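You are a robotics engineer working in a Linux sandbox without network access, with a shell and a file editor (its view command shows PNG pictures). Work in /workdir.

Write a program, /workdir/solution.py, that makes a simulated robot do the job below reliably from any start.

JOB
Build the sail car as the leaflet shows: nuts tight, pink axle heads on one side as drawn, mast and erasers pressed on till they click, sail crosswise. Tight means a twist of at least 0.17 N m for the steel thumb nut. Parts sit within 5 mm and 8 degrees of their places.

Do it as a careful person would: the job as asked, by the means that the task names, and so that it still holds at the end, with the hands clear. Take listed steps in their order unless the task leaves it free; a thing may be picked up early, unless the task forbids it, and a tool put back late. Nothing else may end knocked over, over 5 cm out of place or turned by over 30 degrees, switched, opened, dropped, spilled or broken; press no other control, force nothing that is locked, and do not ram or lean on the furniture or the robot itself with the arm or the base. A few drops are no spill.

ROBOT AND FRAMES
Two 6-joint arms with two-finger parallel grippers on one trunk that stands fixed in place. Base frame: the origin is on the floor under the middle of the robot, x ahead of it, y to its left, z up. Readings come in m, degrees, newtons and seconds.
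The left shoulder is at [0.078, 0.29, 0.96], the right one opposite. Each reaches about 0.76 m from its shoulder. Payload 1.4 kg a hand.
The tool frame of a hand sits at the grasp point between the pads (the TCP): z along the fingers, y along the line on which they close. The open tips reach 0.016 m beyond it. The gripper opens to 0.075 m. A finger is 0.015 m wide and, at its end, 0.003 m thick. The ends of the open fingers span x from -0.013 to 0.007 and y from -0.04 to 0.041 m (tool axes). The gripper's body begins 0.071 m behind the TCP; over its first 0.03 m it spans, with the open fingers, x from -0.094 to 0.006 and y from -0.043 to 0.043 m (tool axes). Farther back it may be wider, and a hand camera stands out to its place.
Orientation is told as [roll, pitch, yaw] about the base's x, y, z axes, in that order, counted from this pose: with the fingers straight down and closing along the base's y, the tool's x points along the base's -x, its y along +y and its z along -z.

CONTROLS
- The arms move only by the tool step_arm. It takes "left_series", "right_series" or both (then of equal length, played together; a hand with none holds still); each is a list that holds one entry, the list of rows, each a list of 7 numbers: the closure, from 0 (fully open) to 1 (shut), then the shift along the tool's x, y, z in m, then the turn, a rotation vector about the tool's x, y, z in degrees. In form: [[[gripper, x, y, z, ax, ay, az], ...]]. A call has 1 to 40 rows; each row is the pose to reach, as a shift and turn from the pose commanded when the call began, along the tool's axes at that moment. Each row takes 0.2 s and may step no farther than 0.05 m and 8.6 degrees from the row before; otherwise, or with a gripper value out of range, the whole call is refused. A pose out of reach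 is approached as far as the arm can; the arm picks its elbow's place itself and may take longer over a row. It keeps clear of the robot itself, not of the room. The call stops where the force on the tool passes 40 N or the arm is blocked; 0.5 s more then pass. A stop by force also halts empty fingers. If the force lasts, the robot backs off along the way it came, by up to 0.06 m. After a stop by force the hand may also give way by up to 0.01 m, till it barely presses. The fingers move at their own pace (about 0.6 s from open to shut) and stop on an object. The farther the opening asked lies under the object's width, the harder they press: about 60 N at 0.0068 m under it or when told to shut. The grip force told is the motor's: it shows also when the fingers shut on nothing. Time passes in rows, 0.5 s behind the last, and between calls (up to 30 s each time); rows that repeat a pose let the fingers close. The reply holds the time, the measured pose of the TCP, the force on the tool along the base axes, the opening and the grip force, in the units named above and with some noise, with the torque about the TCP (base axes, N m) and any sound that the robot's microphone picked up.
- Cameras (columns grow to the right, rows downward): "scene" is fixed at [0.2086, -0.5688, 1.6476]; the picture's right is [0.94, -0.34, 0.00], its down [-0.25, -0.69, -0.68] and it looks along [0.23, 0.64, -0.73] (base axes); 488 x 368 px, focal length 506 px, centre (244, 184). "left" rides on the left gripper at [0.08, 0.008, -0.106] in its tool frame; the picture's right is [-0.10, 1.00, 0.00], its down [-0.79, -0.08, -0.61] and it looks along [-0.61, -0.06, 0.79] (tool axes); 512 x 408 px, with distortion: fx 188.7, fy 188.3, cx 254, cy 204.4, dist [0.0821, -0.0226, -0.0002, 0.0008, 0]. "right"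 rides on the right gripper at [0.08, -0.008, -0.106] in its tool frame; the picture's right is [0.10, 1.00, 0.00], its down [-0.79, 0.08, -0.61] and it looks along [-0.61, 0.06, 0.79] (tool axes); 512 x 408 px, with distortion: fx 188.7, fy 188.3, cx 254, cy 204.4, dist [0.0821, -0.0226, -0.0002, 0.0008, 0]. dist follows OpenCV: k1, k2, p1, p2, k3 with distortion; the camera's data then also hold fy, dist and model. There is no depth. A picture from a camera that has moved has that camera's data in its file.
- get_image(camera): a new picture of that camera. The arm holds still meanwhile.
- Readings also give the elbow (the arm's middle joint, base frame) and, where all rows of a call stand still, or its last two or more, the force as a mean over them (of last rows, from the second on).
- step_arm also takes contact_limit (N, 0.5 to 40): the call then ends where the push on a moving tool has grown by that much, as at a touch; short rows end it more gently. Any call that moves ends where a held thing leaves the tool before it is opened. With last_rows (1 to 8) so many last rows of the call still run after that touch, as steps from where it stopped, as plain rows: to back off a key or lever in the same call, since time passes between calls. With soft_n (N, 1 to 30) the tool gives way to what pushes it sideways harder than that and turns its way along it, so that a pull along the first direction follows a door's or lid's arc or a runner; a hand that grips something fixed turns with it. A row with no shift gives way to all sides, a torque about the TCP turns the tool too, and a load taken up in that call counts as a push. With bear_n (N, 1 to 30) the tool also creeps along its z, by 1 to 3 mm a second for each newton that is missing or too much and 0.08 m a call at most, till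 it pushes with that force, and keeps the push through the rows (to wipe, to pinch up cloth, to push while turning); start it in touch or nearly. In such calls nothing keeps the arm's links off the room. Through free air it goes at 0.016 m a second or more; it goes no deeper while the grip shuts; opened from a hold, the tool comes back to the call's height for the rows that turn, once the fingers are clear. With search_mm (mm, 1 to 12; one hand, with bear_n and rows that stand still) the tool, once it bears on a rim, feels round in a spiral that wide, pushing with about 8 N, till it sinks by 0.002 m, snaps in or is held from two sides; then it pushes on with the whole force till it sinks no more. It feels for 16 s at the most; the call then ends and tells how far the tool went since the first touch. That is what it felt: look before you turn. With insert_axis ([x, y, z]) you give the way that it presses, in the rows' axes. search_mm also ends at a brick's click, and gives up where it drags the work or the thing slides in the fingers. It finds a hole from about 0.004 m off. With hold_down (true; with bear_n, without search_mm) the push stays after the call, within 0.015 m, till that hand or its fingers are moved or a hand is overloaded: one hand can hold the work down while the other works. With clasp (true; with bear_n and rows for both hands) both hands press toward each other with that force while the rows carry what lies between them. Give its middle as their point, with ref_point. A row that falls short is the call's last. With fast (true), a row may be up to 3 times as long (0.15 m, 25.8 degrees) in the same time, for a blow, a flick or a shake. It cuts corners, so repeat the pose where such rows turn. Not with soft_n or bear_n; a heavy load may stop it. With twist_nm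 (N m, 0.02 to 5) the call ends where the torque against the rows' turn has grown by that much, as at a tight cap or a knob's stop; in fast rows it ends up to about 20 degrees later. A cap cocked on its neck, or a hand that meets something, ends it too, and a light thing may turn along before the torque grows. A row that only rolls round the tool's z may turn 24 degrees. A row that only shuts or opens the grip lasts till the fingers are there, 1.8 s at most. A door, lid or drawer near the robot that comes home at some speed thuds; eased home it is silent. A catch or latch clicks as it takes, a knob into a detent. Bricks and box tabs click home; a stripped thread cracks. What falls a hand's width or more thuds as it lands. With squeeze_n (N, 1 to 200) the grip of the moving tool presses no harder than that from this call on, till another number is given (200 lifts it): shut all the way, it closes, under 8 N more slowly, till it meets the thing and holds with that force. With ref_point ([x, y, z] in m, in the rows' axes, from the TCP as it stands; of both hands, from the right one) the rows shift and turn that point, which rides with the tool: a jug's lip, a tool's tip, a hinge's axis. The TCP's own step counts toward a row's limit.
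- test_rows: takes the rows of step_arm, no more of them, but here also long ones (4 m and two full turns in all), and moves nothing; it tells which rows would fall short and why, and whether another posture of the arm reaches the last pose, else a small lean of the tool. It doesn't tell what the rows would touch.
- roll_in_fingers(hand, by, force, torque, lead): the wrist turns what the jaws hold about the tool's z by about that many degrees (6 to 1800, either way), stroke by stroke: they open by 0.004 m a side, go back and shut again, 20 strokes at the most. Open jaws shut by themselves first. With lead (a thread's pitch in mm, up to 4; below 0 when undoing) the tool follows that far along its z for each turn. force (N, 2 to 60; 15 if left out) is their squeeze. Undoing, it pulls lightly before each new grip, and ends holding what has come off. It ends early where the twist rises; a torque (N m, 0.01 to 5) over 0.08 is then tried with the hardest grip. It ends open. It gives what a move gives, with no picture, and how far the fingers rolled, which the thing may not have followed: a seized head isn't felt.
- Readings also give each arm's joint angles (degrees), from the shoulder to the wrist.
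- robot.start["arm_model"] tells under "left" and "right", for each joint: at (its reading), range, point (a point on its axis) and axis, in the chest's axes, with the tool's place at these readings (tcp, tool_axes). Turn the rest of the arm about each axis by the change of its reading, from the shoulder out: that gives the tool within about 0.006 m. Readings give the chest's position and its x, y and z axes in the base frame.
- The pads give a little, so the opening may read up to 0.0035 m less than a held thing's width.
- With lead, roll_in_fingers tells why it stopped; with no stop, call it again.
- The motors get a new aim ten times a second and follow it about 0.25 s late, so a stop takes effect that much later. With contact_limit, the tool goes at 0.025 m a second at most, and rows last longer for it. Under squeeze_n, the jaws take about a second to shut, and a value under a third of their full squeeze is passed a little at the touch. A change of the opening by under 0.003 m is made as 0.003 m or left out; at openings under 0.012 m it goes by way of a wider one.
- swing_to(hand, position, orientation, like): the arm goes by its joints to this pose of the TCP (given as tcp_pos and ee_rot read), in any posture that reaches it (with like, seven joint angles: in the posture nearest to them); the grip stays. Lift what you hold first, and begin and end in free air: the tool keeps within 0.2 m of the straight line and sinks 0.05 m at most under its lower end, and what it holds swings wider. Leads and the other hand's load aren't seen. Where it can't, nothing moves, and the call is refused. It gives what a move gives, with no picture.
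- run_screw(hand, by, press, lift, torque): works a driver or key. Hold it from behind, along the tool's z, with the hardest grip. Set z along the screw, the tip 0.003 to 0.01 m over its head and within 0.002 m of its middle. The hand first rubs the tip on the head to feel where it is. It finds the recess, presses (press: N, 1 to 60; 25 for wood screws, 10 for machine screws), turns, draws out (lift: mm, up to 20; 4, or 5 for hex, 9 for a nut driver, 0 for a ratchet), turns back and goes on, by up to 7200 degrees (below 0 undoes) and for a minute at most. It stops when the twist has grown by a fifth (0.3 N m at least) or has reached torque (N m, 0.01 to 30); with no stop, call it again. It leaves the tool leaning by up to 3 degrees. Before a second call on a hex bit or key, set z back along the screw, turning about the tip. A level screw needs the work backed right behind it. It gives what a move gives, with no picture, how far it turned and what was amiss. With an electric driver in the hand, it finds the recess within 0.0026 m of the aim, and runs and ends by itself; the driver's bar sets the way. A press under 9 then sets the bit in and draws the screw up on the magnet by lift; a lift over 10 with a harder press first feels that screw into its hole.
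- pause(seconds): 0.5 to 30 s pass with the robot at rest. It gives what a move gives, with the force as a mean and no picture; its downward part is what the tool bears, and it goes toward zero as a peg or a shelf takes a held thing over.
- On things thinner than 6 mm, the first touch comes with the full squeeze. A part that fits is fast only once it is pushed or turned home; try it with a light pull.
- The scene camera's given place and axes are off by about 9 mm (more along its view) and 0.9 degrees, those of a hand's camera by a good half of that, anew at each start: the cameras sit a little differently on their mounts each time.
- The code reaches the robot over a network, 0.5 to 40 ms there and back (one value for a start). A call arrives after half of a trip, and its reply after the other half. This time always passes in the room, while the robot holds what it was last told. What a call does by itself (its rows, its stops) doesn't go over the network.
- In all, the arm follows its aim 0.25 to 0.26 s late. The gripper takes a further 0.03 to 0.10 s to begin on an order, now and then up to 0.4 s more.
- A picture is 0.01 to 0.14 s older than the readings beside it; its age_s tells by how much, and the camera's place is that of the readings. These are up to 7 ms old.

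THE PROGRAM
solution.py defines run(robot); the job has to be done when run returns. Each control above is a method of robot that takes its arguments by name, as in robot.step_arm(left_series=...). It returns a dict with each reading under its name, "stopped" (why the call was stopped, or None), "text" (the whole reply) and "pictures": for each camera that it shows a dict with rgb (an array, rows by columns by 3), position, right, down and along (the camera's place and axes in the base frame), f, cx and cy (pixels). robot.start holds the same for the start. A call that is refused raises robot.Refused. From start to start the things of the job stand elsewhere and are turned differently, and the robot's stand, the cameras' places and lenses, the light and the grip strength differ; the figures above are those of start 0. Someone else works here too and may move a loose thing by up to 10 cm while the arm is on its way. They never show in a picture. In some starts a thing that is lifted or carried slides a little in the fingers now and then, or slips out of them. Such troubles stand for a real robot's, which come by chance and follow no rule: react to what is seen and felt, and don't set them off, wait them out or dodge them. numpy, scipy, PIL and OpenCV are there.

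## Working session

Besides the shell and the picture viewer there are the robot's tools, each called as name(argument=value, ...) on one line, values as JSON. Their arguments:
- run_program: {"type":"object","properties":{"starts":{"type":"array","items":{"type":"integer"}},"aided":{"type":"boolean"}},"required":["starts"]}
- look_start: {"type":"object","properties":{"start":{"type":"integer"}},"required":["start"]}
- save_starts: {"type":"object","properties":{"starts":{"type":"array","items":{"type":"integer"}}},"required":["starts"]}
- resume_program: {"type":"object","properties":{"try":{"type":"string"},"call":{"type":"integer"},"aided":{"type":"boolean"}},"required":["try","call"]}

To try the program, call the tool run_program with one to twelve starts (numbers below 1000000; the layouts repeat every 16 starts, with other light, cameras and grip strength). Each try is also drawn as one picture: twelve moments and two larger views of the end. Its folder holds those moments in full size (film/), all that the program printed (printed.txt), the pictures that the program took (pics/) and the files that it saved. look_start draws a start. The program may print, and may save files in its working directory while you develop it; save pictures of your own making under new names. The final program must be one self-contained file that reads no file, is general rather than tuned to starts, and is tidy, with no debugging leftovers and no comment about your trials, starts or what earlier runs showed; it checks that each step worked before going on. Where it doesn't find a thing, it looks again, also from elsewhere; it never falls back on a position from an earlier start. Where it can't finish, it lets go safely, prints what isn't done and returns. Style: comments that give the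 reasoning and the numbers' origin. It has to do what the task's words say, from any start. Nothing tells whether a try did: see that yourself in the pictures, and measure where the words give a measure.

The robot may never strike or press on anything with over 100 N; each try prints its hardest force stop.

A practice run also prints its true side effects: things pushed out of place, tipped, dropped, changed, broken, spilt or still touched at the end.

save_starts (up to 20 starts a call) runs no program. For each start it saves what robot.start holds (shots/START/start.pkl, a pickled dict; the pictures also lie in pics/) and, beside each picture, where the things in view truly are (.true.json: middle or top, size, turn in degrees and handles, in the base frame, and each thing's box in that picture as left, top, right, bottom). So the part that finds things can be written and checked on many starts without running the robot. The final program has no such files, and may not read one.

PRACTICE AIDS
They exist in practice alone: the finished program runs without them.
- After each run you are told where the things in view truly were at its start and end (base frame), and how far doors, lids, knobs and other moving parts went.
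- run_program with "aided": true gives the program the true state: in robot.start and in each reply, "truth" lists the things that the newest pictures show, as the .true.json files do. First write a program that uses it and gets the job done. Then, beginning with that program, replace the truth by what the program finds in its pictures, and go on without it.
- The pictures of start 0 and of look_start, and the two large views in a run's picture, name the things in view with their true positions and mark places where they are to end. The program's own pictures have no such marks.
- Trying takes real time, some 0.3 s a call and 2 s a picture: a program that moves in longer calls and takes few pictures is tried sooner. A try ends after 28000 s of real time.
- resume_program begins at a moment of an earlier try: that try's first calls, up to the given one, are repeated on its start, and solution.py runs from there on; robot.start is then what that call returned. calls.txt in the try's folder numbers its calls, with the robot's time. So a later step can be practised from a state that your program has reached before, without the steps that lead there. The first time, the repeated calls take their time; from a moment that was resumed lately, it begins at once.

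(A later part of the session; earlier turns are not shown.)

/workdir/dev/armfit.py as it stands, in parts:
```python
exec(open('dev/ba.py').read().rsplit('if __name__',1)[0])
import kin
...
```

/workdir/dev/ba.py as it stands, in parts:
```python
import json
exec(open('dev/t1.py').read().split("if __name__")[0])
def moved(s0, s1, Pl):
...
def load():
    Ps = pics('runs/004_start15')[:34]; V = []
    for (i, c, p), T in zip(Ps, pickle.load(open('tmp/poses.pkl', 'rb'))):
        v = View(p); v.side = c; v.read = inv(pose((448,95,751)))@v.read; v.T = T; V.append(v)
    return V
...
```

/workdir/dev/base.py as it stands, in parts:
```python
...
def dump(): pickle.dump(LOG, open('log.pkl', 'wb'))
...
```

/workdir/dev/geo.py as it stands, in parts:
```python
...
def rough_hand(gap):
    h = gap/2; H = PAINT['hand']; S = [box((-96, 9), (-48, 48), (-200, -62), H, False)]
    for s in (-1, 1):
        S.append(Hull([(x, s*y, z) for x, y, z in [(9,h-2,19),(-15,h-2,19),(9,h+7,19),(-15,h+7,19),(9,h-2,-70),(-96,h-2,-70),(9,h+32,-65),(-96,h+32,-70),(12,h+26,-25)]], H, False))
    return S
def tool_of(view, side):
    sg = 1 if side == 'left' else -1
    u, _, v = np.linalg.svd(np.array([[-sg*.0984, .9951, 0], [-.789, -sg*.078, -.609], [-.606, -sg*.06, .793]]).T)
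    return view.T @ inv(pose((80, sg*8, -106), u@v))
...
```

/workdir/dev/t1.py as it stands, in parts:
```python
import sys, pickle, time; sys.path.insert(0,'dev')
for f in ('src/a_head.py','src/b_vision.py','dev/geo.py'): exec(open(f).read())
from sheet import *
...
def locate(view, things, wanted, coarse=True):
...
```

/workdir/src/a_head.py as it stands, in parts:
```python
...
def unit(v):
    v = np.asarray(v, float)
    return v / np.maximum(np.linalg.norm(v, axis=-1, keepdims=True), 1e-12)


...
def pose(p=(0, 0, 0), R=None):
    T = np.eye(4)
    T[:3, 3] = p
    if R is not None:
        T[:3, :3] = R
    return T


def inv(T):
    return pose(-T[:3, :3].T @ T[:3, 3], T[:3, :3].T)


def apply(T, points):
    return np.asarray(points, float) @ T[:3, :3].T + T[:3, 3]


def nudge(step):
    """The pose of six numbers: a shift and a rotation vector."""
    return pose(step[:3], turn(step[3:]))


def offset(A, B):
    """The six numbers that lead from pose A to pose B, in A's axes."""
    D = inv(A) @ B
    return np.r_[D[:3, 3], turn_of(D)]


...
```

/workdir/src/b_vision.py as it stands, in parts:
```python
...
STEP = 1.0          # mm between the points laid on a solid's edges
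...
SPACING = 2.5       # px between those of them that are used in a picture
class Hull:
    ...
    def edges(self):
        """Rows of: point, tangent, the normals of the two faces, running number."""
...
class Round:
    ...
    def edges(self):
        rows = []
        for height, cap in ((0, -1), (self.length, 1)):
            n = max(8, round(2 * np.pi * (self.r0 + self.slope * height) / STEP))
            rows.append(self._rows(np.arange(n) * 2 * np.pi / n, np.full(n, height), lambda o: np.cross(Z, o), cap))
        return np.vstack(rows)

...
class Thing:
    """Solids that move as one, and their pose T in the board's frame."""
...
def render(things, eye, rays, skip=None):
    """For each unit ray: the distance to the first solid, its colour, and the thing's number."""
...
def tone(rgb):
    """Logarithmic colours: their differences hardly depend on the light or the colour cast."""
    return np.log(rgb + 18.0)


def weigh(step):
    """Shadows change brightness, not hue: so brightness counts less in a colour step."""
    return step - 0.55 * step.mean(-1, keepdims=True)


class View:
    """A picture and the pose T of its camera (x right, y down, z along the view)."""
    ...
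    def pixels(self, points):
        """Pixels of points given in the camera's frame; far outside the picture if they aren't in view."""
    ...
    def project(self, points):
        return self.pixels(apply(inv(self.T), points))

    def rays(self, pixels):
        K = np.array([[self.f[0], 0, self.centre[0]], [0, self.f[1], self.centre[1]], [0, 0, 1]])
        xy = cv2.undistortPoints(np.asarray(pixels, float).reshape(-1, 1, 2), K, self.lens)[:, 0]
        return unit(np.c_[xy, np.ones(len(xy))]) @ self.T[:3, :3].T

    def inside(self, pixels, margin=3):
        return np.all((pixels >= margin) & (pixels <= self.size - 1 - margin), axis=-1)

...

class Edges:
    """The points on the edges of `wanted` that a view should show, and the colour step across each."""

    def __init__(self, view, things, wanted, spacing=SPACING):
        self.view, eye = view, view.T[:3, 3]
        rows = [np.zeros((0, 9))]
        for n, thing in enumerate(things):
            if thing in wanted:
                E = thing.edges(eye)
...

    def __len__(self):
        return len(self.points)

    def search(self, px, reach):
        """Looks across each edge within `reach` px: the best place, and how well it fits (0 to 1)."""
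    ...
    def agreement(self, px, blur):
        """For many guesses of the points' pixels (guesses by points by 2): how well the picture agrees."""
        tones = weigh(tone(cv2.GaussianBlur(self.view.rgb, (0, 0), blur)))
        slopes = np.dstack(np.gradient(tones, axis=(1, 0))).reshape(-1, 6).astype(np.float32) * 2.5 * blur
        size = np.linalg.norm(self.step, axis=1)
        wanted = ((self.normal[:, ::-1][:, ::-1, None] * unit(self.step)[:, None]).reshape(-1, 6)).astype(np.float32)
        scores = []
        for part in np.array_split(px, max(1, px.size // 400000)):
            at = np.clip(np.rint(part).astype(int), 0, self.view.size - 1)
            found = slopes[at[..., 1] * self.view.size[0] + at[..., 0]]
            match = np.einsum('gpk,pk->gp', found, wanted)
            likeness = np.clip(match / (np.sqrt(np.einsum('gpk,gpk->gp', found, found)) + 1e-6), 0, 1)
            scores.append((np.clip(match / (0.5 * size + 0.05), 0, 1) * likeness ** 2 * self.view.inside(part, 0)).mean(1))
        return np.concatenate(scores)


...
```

View /workdir/tmp/a.png

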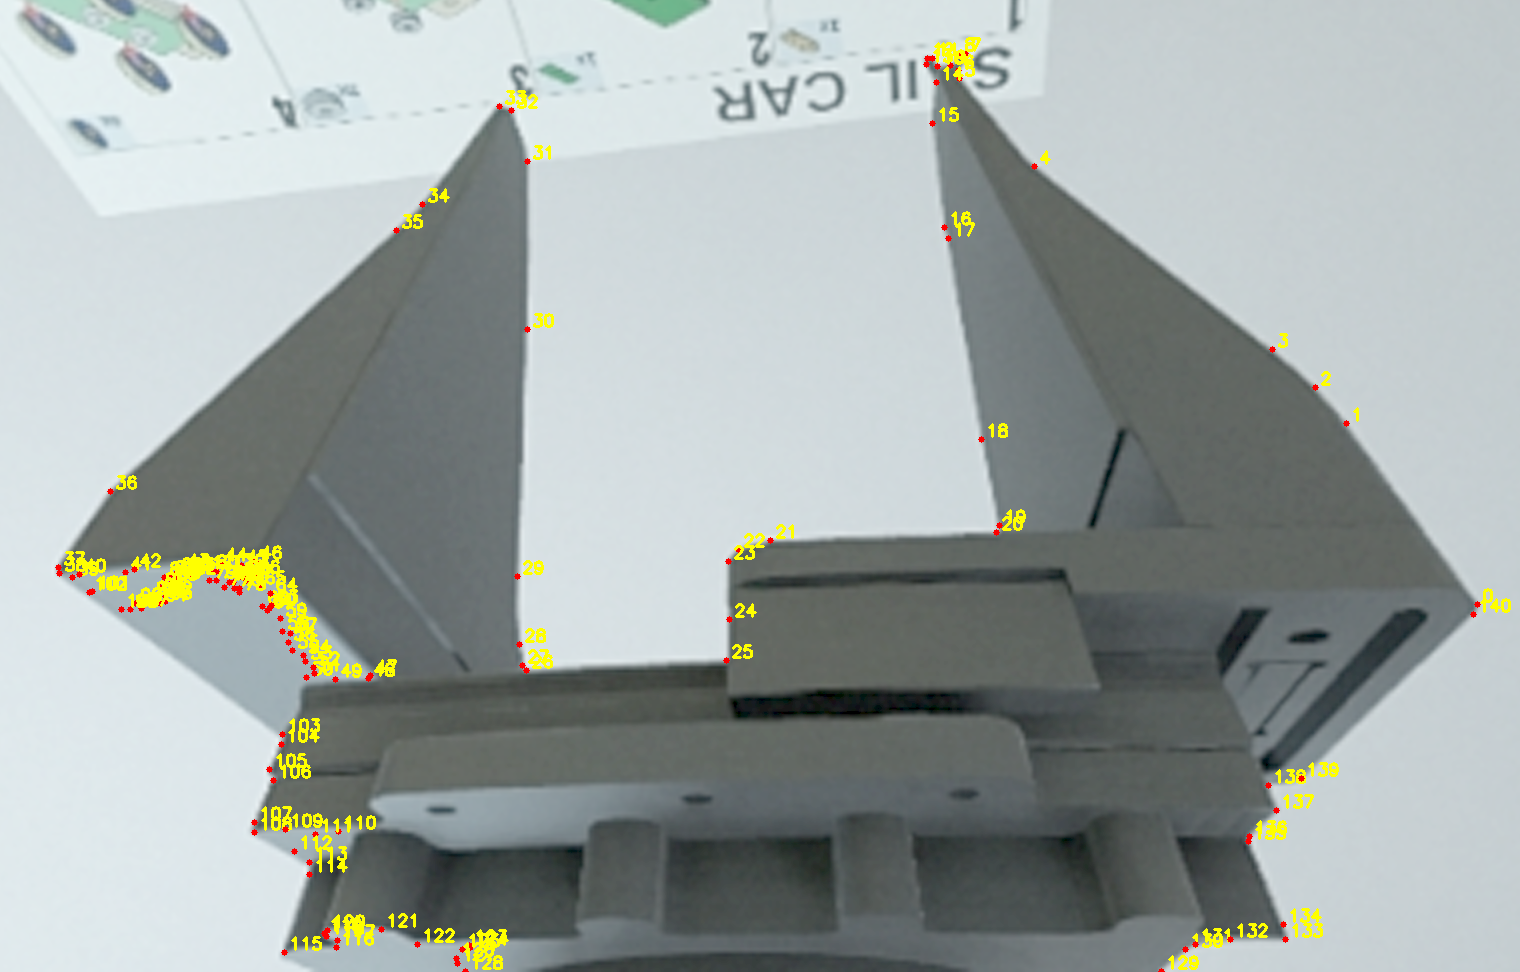

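```bash
cd /workdir; python3 - <<'E'
s=open('src/b_vision.py').read()
old=s[s.index("class Edges:"):s.index("    def __len__")]
new='''def edges_of(view, things, wanted, spacing=SPACING):
    """The edges of `wanted` that the view should show, with all `things` in the way or behind them."""
    eye, rows = view.T[:3, 3], [np.zeros((0, 9))]
    for n, thing in enumerate(things):
        if thing in wanted:
            E = thing.edges(eye)
            points, tangents = apply(thing.T, E[:, :3]), E[:, 3:6] @ thing.T[:3, :3].T
            px = view.project(points)
            run = view.project(points + 0.1 * STEP * tangents) - px
            stride = np.maximum(1, np.round(0.1 * spacing / np.maximum(np.linalg.norm(run, axis=1), 1e-3)))
            keep = view.inside(px) & (E[:, 12] % stride == 0) & (stride < 4 * spacing)
            rows.append(np.c_[points, px, unit(run[:, ::-1] * [1, -1]), np.full(len(E), n), E[:, 13]][keep])
    rows = np.vstack(rows)
    if len(rows):
        sight = rows[:, :3] - eye
        far = render(things, eye, unit(sight), rows[:, 7:].T.astype(int))[0]
        rows = rows[far > np.linalg.norm(sight, axis=1) - 0.3]
    step, plain = np.zeros((0, 3)), np.zeros(0)
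    if len(rows):
        across = rows[:, None, 3:5] + np.array([-2.4, -0.5, 0.5, 2.4])[:, None] * rows[:, None, 5:7]
        colours = tone(render(things, eye, view.rays(across))[1]).reshape(-1, 4, 3)
        steps = np.nan_to_num(weigh(np.diff(colours, axis=1)))
        step, sizes = steps[:, 1], np.linalg.norm(steps, axis=2)
        # An edge with another one close beside it is blurred into it and so counts less.
        plain = 1 / (1 + (3 * (sizes[:, 0] + sizes[:, 2]) / np.maximum(sizes[:, 1], 1e-3)) ** 2)
    keep = np.linalg.norm(step, axis=1) > 0.12
    rows = rows[keep]
    return Edges(view, rows[:, :3], rows[:, 5:7], step[keep], plain[keep], rows[:, 7:].astype(int))


class Edges:
    """Points on edges, with the edge's normal in the picture and the colour step along that normal."""

    def __init__(self, view, points, normal, step, plain, source=None):
        self.view, self.points, self.normal, self.step, self.plain = view, points, normal, step, plain
        self.source = source

'''
s=s.replace(old,new).replace("self.normal[:, ::-1][:, ::-1, None]","self.normal[:, :, None]")
open('src/b_vision.py','w').write(s)
import re
for f in ('dev/geo.py','dev/t1.py','dev/ba.py'):
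    s=open(f).read()
    s=re.sub(r"\bEdges\(","edges_px(",s)
    if f=='dev/geo.py': s+='''
def edges_px(view, *a):
    e = edges_of(view, *a); e.px = view.project(e.points); e.owner, e.solid = e.source.T; return e
'''
    open(f,'w').write(s)
E
cat > dev/wire.py <<'E'
exec(open('dev/ba.py').read().rsplit('if __name__',1)[0])
import kin, glob
from scipy.optimize import least_squares
def tcp(o, s): return pose(1000*np.array(o[s+'_tcp_pos']), Rotation.from_euler('xyz', o[s+'_ee_rot'], degrees=True).as_matrix()@kin.DOWN)
def runviews(run):
    log = pickle.load(open(run+'/log.pkl','rb')); out = []
    for n,k,o in log:
        if 'left_tcp_pos' in o: last = o
        if n == 'get_image' and k['camera'] != 'scene':
            s = k['camera']; v = View(o['pictures'][s]); v.side = s; v.gap = 1000*last[s+'_finger_gap']; v.M = inv(tcp(last, s))@v.read; out.append(v)
    return out
groups = {}
for st in range(16):
    d = pickle.load(open(f'shots/{st}/start.pkl','rb'))
    for s in ('left','right'):
        v = View(d['pictures'][s]); v.side = s; v.gap = 75.; v.M = inv(tcp(d, s))@v.read; groups[st, s] = [v]
r3, r4, r5 = runviews('runs/003_start0'), runviews('runs/004_start15'), runviews('runs/005_start15')
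for v in r3[1:7]+r3[-3:]: groups[0, v.side].append(v)
for v in [r4[k] for k in (3,5,12,13,17,25,27,34,35,37,39,41)]+r5[:3]+r5[4:13:2]: groups[15, v.side].append(v)
print(np.array([g[0].M[:3,3] for k,g in groups.items() if k[1]=='left']).std(0), groups[0,'left'][0].M, groups[0,'right'][0].M)
LINES = [(-1,'x',[(499,106),(396,231),(110,491),(58,569),(270,722)],1), (-1,'y',[(511,110),(527,161),(527,329),(517,576),(523,660)],-1),
 (1,'x',[(943,62),(1034,166),(1272,349),(1346,423),(1478,604),(1290,786)],-1), (1,'y',[(936,75),(932,123),(948,238),(998,518)],1),
 (1,'x',[(990,532),(775,540)],1), (1,'x',[(728,566),(726,652)],1), (0,'x',[(535,670),(718,660)],-1), (0,'x',[(290,712),(256,822)],1), (0,'x',[(309,874),(285,948)],1), (0,'x',[(1251,846),(1284,935)],-1), (0,'x',[(1280,939),(1200,944)],-1), (0,'x',[(290,952),(332,948)],1)]
v0 = r3[6]; v0.T = v0.M; W = []
for f, pl, pts, sgn in LINES:
    r = v0.rays((np.array(pts)+[280,660]+.5)/4-.5); o = v0.T[:3,3]
    t = ((6 if f else -4)-o[0])/r[:,0] if pl == 'x' else (f*37.5-o[1])/r[:,1]
    Pw = o+r*t[:,None]
    if len(pts) > 4 and pl == 'x': Pw[-1] = o+r[-1]*(Pw[-2,1]-o[1])/r[-1,1]
    Pw[:,1] -= f*37.5; W.append((f, Pw if sgn > 0 else Pw[::-1].copy(), pl))
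V0 = np.vstack([w[1] for w in W]); seg = []; k = 0; fin = []
for f, Pw, pl in W:
    for i in range(len(Pw)-1):
        n = max(2, int(np.linalg.norm(np.diff(v0.project(Pw[i:i+2]+[0,f*37.5,0]),axis=0))/2.5))
        for t in (np.arange(n)+.5)/n: seg.append((k+i, t, f))
    k += len(Pw); fin += [(f, pl)]*len(Pw)
seg = np.array(seg); si = seg[:,0].astype(int); tt = seg[:,1:2]; ff = seg[:,2]
def pts(Vx, v, dt=0):
    Pw = Vx[si]*(1-tt-dt)+Vx[si+1]*(tt+dt)+np.outer(ff*v.gap/2, Y)
    return Pw*[1, 1 if v.side == 'left' else -1, 1]
Vx = V0.copy(); mounts = {k: np.zeros(6) for k in groups}; PR = np.array([3,3,3,.33,.33,.33])
def wire_edges(v, Vx):
    Pw = pts(Vx, v); run = v.project(pts(Vx, v, .01))-v.project(Pw)
    n = unit(run[:, ::-1]*[-1, 1])*(1 if v.side == 'left' else -1)
    return Edges(v, Pw, n, np.tile(weigh(np.ones(3)*.9), (len(Pw), 1)), np.ones(len(Pw)))
for k, g in groups.items():
    for v in g: v.T = g[0].M
    es = [wire_edges(v, Vx) for v in g if v.gap > 70]; e = es[0]
    G = np.array(list(itertools.product(np.arange(-8,8.1,1.5), repeat=3)))
    sc = sum(e.agreement(np.array([e.view.pixels(apply(inv(g[0].M), e.points)-d) for d in G]), 2) for e in es[:3])
    mounts[k][:3] = G[sc.argmax()]
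keys = list(groups)
for reach in (5, 4, 3, 3, 2, 2, 2, 1.5, 1.5, 1.5):
    nV = Vx.size; N = nV+6*len(keys); H = np.zeros((N,N)); b = np.zeros(N); res = []; shares = []
    for gi, k in enumerate(keys):
        for v in groups[k]:
            M = groups[k][0].M; v.T = M@nudge(mounts[k]); e = wire_edges(v, Vx); px = v.project(e.points); found, fit = e.search(px, reach)
            if v.gap < 70: fit = fit*((si < 4) | ((si >= 10) & (si < 14)) | ((v.gap > 30) & (si < 19)) | (ff == 0) & (si > 25))
            gap = ((found-px)*e.normal).sum(1); J = np.zeros((len(px), nV+6))
            for a in range(3):
                d = ((v.project(e.points+.01*np.eye(3)[a]*[1, 1 if v.side == 'left' else -1, 1])-px)*e.normal).sum(1)/.01
                J[np.arange(len(px)), si*3+a] += d*(1-tt[:,0]); J[np.arange(len(px)), si*3+3+a] += d*tt[:,0]
            for a in range(6): J[:, nV+a] = ((v.pixels(apply(inv(M@nudge(mounts[k]+.01*np.eye(6)[a])), e.points))-px)*e.normal).sum(1)/.01
            w = fit/(1+(gap/max(.45, reach/3))**2)**1.5*3; idx = np.r_[np.arange(nV), nV+6*gi+np.arange(6)]
            H[np.ix_(idx,idx)] += J.T@(J*w[:,None]); b[idx] += J.T@(gap*w); res.append(gap[fit > .5]); shares.append(((fit > .3) & (abs(gap) < 1)).mean())
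    pr = np.r_[np.full(nV, 1/15.**2), np.tile(1/PR**2, len(keys))]; damp = np.r_[np.full(nV, .3), np.zeros(6*len(keys))]
    x = np.linalg.solve(H+np.diag(pr+damp), b-pr*np.r_[(Vx-V0).ravel(), np.concatenate([mounts[k] for k in keys])])
    Vx += x[:nV].reshape(-1,3)
    for gi, k in enumerate(keys): mounts[k] += x[nV+6*gi:][:6]
    print(reach, np.median(np.abs(np.concatenate(res))).round(3), np.min(shares).round(2), np.mean(shares).round(2))
k = 0
for f, Pw, pl in W: print(f, pl, Vx[k:k+len(Pw)].round(1).tolist()); k += len(Pw)
Ms = np.array([mounts[k] for k in keys]); print('mount mean', Ms[::2].mean(0), Ms[1::2].mean(0), 'sd', Ms.std(0)); print(mounts[15,'left'], mounts[15,'right'])
pickle.dump((W, Vx, mounts), open('tmp/wire.pkl','wb'))
E
python3 dev/wire.py
```

```text
[0.46 0.85 0.31] [[  -0.1    -0.79   -0.61   80.8 ]
 [   1.     -0.08   -0.06    8.28]
 [   0.     -0.61    0.79 -105.68]
 [   0.      0.      0.      1.  ]] [[   0.1    -0.79   -0.61   79.44]
 [   1.      0.08    0.06   -7.14]
 [   0.     -0.61    0.79 -106.19]
 [   0.      0.      0.      1.  ]]
5 1.076 0.01 0.36
4 0.271 0.09 0.62
3 0.174 0.14 0.66
3 0.139 0.17 0.67
2 0.126 0.21 0.67
2 0.114 0.19 0.67
2 0.109 0.21 0.67
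1.5 0.102 0.24 0.67
1.5 0.096 0.23 0.68
1.5 0.091 0.22 0.68
-1 x [[9.3, -2.4, 10.3], [9.3, -7.0, -15.6], [7.9, -25.7, -56.1], [8.0, -25.6, -64.2], [-39.6, -25.2, -64.3]]
-1 y [[-60.0, -4.7, -42.8], [-53.1, -3.3, -41.6], [-15.5, -0.4, -1.8], [-3.0, -0.7, 13.3], [12.1, -0.0, 11.1]]
1 x [[-41.3, 24.1, -71.3], [6.9, 23.0, -72.2], [8.0, 22.3, -55.1], [9.4, 20.4, -51.3], [9.4, 6.0, -16.4], [6.8, 2.6, 13.3]]
1 y [[3.7, -1.0, 12.1], [-3.9, -0.6, 13.4], [-16.2, -0.9, -2.1], [-51.2, 1.5, -39.7]]
1 x [[9.5, -12.8, -66.9], [9.3, -33.0, -66.8]]
1 x [[4.9, -36.1, -73.3], [4.3, -35.7, -80.3]]
0 x [[1.5, -1.9, -72.9], [1.6, -20.0, -72.9]]
0 x [[-1.6, -39.2, -77.3], [-11.4, -44.9, -84.0]]
0 x [[-5.4, -34.6, -90.4], [-3.0, -33.4, -94.0]]
0 x [[-3.7, 40.6, -95.6], [-4.4, 40.9, -90.8]]
0 x [[-11.1, 33.1, -88.5], [-7.1, 39.5, -88.3]]
0 x [[-7.3, -35.2, -88.1], [-5.2, -30.0, -88.4]]
mount mean [ 1.01  1.21 -0.57  0.06 -0.11  0.01] [ 0.99 -0.39 -0.21 -0.09 -0.02 -0.02] sd [3.43 2.92 3.78 0.43 0.41 0.44]
[ 3.56  3.92 -0.37 -0.   -0.22  0.02] [ 6.34 -4.63 -3.17  0.45  0.04 -0.6 ]
```

```bash
cd /workdir; python3 - <<'E'
s=open('dev/wire.py').read()
s=s.replace(", (0,'x',[(290,712),(256,822)],1), (0,'x',[(309,874),(285,948)],1), (0,'x',[(1251,846),(1284,935)],-1), (0,'x',[(1280,939),(1200,944)],-1), (0,'x',[(290,952),(332,948)],1)]",", (0,'x',[(309,874),(285,948)],1), (0,'x',[(1251,846),(1284,935)],-1)]")
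s=s.replace("t = ((6 if f else -4)-o[0])","t = ((7 if f else -2)-o[0])")
s=s.replace("pr = np.r_[np.full(nV, 1/15.**2),","pr = np.r_[np.concatenate([[1/15**2, 1/.05**2, 1/15**2] if pl == 'y' else [1/.7**2 if f and x0 > 0 else 1/3**2, 1/15**2, 1/15**2] for (f, pl), x0 in zip(fin, V0[:,0])]),")
s=s.replace("(5, 4, 3, 3, 2, 2, 2, 1.5, 1.5, 1.5)","(5, 5, 4, 4, 3, 3, 3, 3, 2, 2, 2, 2, 2, 1.5, 1.5, 1.5)").replace("(511,110),(527,161)","(514,118),(527,161)").replace("(936,75),(932,123)","(934,85),(932,123)").replace("(499,106)","(493,112)").replace("(943,62)","(950,70)").replace("np.full(nV, .3)","np.full(nV, .1)")
s=s.replace("    print(reach,","    if reach == 1.5: print(reach,")
s+='''
P = {**P0, **json.load(open('tmp/P.json'))}; things = mk(P); B = pose((448,95,751))
for v in r5[:4]:
    v.T = inv(B)@v.read@nudge(mounts[15,'right']); locate(v, things+[Thing('hand', rough_hand(0), tool_of(v, v.side))], things)
    Tt = v.T@inv(groups[15,'right'][0].M@nudge(mounts[15,'right'])); print('tool', Tt[:3,3], Tt[:3,2], 'read', (inv(B)@v.read@inv(v.M))[:3,3], offset(inv(B)@v.read@inv(v.M), Tt))
print([(k, np.round(s,2)) for k,s in zip([k for k in keys for v in groups[k]], shares) if s < .5])
'''
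open('dev/wire.py','w').write(s)
E
python3 dev/wire.py
```

```text
[0.46 0.85 0.31] [[  -0.1    -0.79   -0.61   80.8 ]
 [   1.     -0.08   -0.06    8.28]
 [   0.     -0.61    0.79 -105.68]
 [   0.      0.      0.      1.  ]] [[   0.1    -0.79   -0.61   79.44]
 [   1.      0.08    0.06   -7.14]
 [   0.     -0.61    0.79 -106.19]
 [   0.      0.      0.      1.  ]]
1.5 0.08 0.1 0.72
1.5 0.078 0.08 0.72
1.5 0.077 0.08 0.72
-1 x [[7.4, -2.1, 9.4], [7.7, -6.3, -15.3], [7.9, -23.2, -56.7], [7.1, -24.0, -64.1], [-38.0, -23.5, -64.3]]
-1 y [[-59.5, -0.0, -52.1], [-49.3, -0.1, -46.1], [-17.7, 0.0, -0.6], [-4.8, 0.0, 13.6], [9.4, -0.0, 13.5]]
1 x [[-39.7, 24.4, -70.8], [5.3, 23.5, -71.5], [6.4, 22.7, -54.4], [7.7, 20.8, -50.5], [7.7, 7.3, -18.0], [6.8, 7.3, -15.8]]
1 y [[1.2, -0.0, 14.5], [-5.7, -0.0, 14.4], [-18.9, -0.0, -0.2], [-41.2, 0.1, -37.9]]
1 x [[8.1, -14.5, -66.4], [7.9, -34.3, -66.3]]
1 x [[7.0, -34.3, -80.4], [7.0, -34.5, -83.5]]
0 x [[0.2, -0.9, -72.4], [0.7, -18.3, -72.6]]
0 x [[-1.9, -30.0, -90.4], [-1.9, -29.9, -90.4]]
0 x [[-2.1, 39.7, -95.9], [-2.2, 39.8, -91.2]]
mount mean [ 1.82  2.17  0.92  0.   -0.13 -0.04] [ 0.45  0.86  1.05 -0.07 -0.12  0.01] sd [3.66 2.81 4.14 0.42 0.33 0.42]
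[ 4.16  4.74  1.36 -0.06 -0.16 -0.03] [ 5.89 -3.5  -1.37  0.47 -0.09 -0.39]
tool [-51.81 -97.99  47.73] [ 0.19  0.02 -0.98] read [ -50.7 -100.3   48.8] [ 1.28  2.31  0.87 -0.75 -1.37 -1.64]
tool [-50.63 -96.88  16.36] [ 0.2   0.02 -0.98] read [-49.5 -99.2  17.4] [ 1.29  2.32  0.84 -0.75 -1.37 -1.71]
tool [-50.37 -96.63  15.67] [ 0.2   0.02 -0.98] read [-49.6 -98.5  16.3] [ 0.86  1.86  0.5  -0.75 -1.4  -1.69]
tool [-50.36 -96.63  15.66] [ 0.2   0.02 -0.98] read [-49.3 -99.   15.8] [ 1.07  2.37 -0.04 -0.76 -1.41 -1.71]
[((0, 'right'), np.float64(0.34)), ((0, 'right'), np.float64(0.33)), ((0, 'right'), np.float64(0.35)), ((0, 'right'), np.float64(0.34)), ((2, 'left'), np.float64(0.29)), ((11, 'left'), np.float64(0.4)), ((15, 'left'), np.float64(0.32)), ((15, 'left'), np.float64(0.08)), ((15, 'left'), np.float64(0.33)), ((15, 'left'), np.float64(0.42)), ((15, 'left'), np.float64(0.12)), ((15, 'right'), np.float64(0.36)), ((15, 'right'), np.float64(0.32)), ((15, 'right'), np.float64(0.33))]
```

```bash
cd /workdir; ls -la . src dev tmp runs | head -120
```

```text
.:
total 48
drwxr-xr-x  9 agent agent 4096 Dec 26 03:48 .
drwxr-xr-x 22 root  root  4096 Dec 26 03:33 ..
drwxr-xr-x  2 agent agent 4096 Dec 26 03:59 dev
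drwxr-xr-x  2 agent agent 4096 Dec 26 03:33 pics
drwxr-xr-x  6 agent agent 4096 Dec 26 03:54 runs
drwxr-xr-x 18 agent agent 4096 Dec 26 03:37 shots
-rw-r--r--  1 agent agent 6429 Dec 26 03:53 solution.py
drwxr-xr-x  2 agent agent 4096 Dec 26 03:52 src
drwxr-xr-x  3 agent agent 4096 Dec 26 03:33 start0
drwxr-xr-x  2 agent agent 4096 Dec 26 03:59 tmp

dev:
total 64
drwxr-xr-x 2 agent agent 4096 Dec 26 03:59 .
drwxr-xr-x 9 agent agent 4096 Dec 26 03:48 ..
-rw-r--r-- 1 agent agent  717 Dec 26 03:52 armfit.py
-rw-r--r-- 1 agent agent 1747 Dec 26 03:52 armfit2.py
-rw-r--r-- 1 agent agent 3963 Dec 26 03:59 ba.py
-rw-r--r-- 1 agent agent 2811 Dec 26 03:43 base.py
-rw-r--r-- 1 agent agent 1082 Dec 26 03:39 e1.py
-rw-r--r-- 1 agent agent 2182 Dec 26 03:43 e2.py
-rw-r--r-- 1 agent agent 1895 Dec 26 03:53 e3.py
-rw-r--r-- 1 agent agent 7215 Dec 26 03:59 geo.py
-rw-r--r-- 1 agent agent 1723 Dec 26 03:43 kin.py
-rw-r--r-- 1 agent agent  727 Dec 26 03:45 sheet.py
-rw-r--r-- 1 agent agent 1775 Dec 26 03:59 t1.py
-rw-r--r-- 1 agent agent 5955 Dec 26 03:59 wire.py

runs:
total 24
drwxr-xr-x 6 agent agent 4096 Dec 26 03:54 .
drwxr-xr-x 9 agent agent 4096 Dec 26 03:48 ..
drwxr-xr-x 3 agent agent 4096 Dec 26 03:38 002_start10
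drwxr-xr-x 4 agent agent 4096 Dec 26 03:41 003_start0
drwxr-xr-x 4 agent agent 4096 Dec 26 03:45 004_start15
drwxr-xr-x 4 agent agent 4096 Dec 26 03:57 005_start15

src:
total 32
drwxr-xr-x 2 agent agent  4096 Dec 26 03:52 .
drwxr-xr-x 9 agent agent  4096 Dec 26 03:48 ..
-rw-r--r-- 1 agent agent  2233 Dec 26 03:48 a_head.py
-rw-r--r-- 1 agent agent 17268 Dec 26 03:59 b_vision.py

tmp:
total 13612
drwxr-xr-x 2 agent agent    4096 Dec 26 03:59 .
drwxr-xr-x 9 agent agent    4096 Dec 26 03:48 ..
-rw-r--r-- 1 agent agent    3159 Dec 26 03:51 P.json
-rw-r--r-- 1 agent agent  835674 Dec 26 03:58 a.png
-rw-r--r-- 1 agent agent   16563 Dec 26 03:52 arm.pkl
-rw-r--r-- 1 agent agent 4212377 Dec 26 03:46 b.png
-rw-r--r-- 1 agent agent 2285781 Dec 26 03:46 c.png
-rw-r--r-- 1 agent agent    5562 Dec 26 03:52 poses.pkl
-rw-r--r-- 1 agent agent 1542194 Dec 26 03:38 s0big.png
-rw-r--r-- 1 agent agent 2136918 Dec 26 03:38 scenes0.png
-rw-r--r-- 1 agent agent 2226464 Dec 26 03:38 scenes1.png
-rw-r--r-- 1 agent agent  629643 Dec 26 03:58 sil.pkl
-rw-r--r-- 1 agent agent     985 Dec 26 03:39 tab.py
-rw-r--r-- 1 agent agent    4654 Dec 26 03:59 wire.pkl
```

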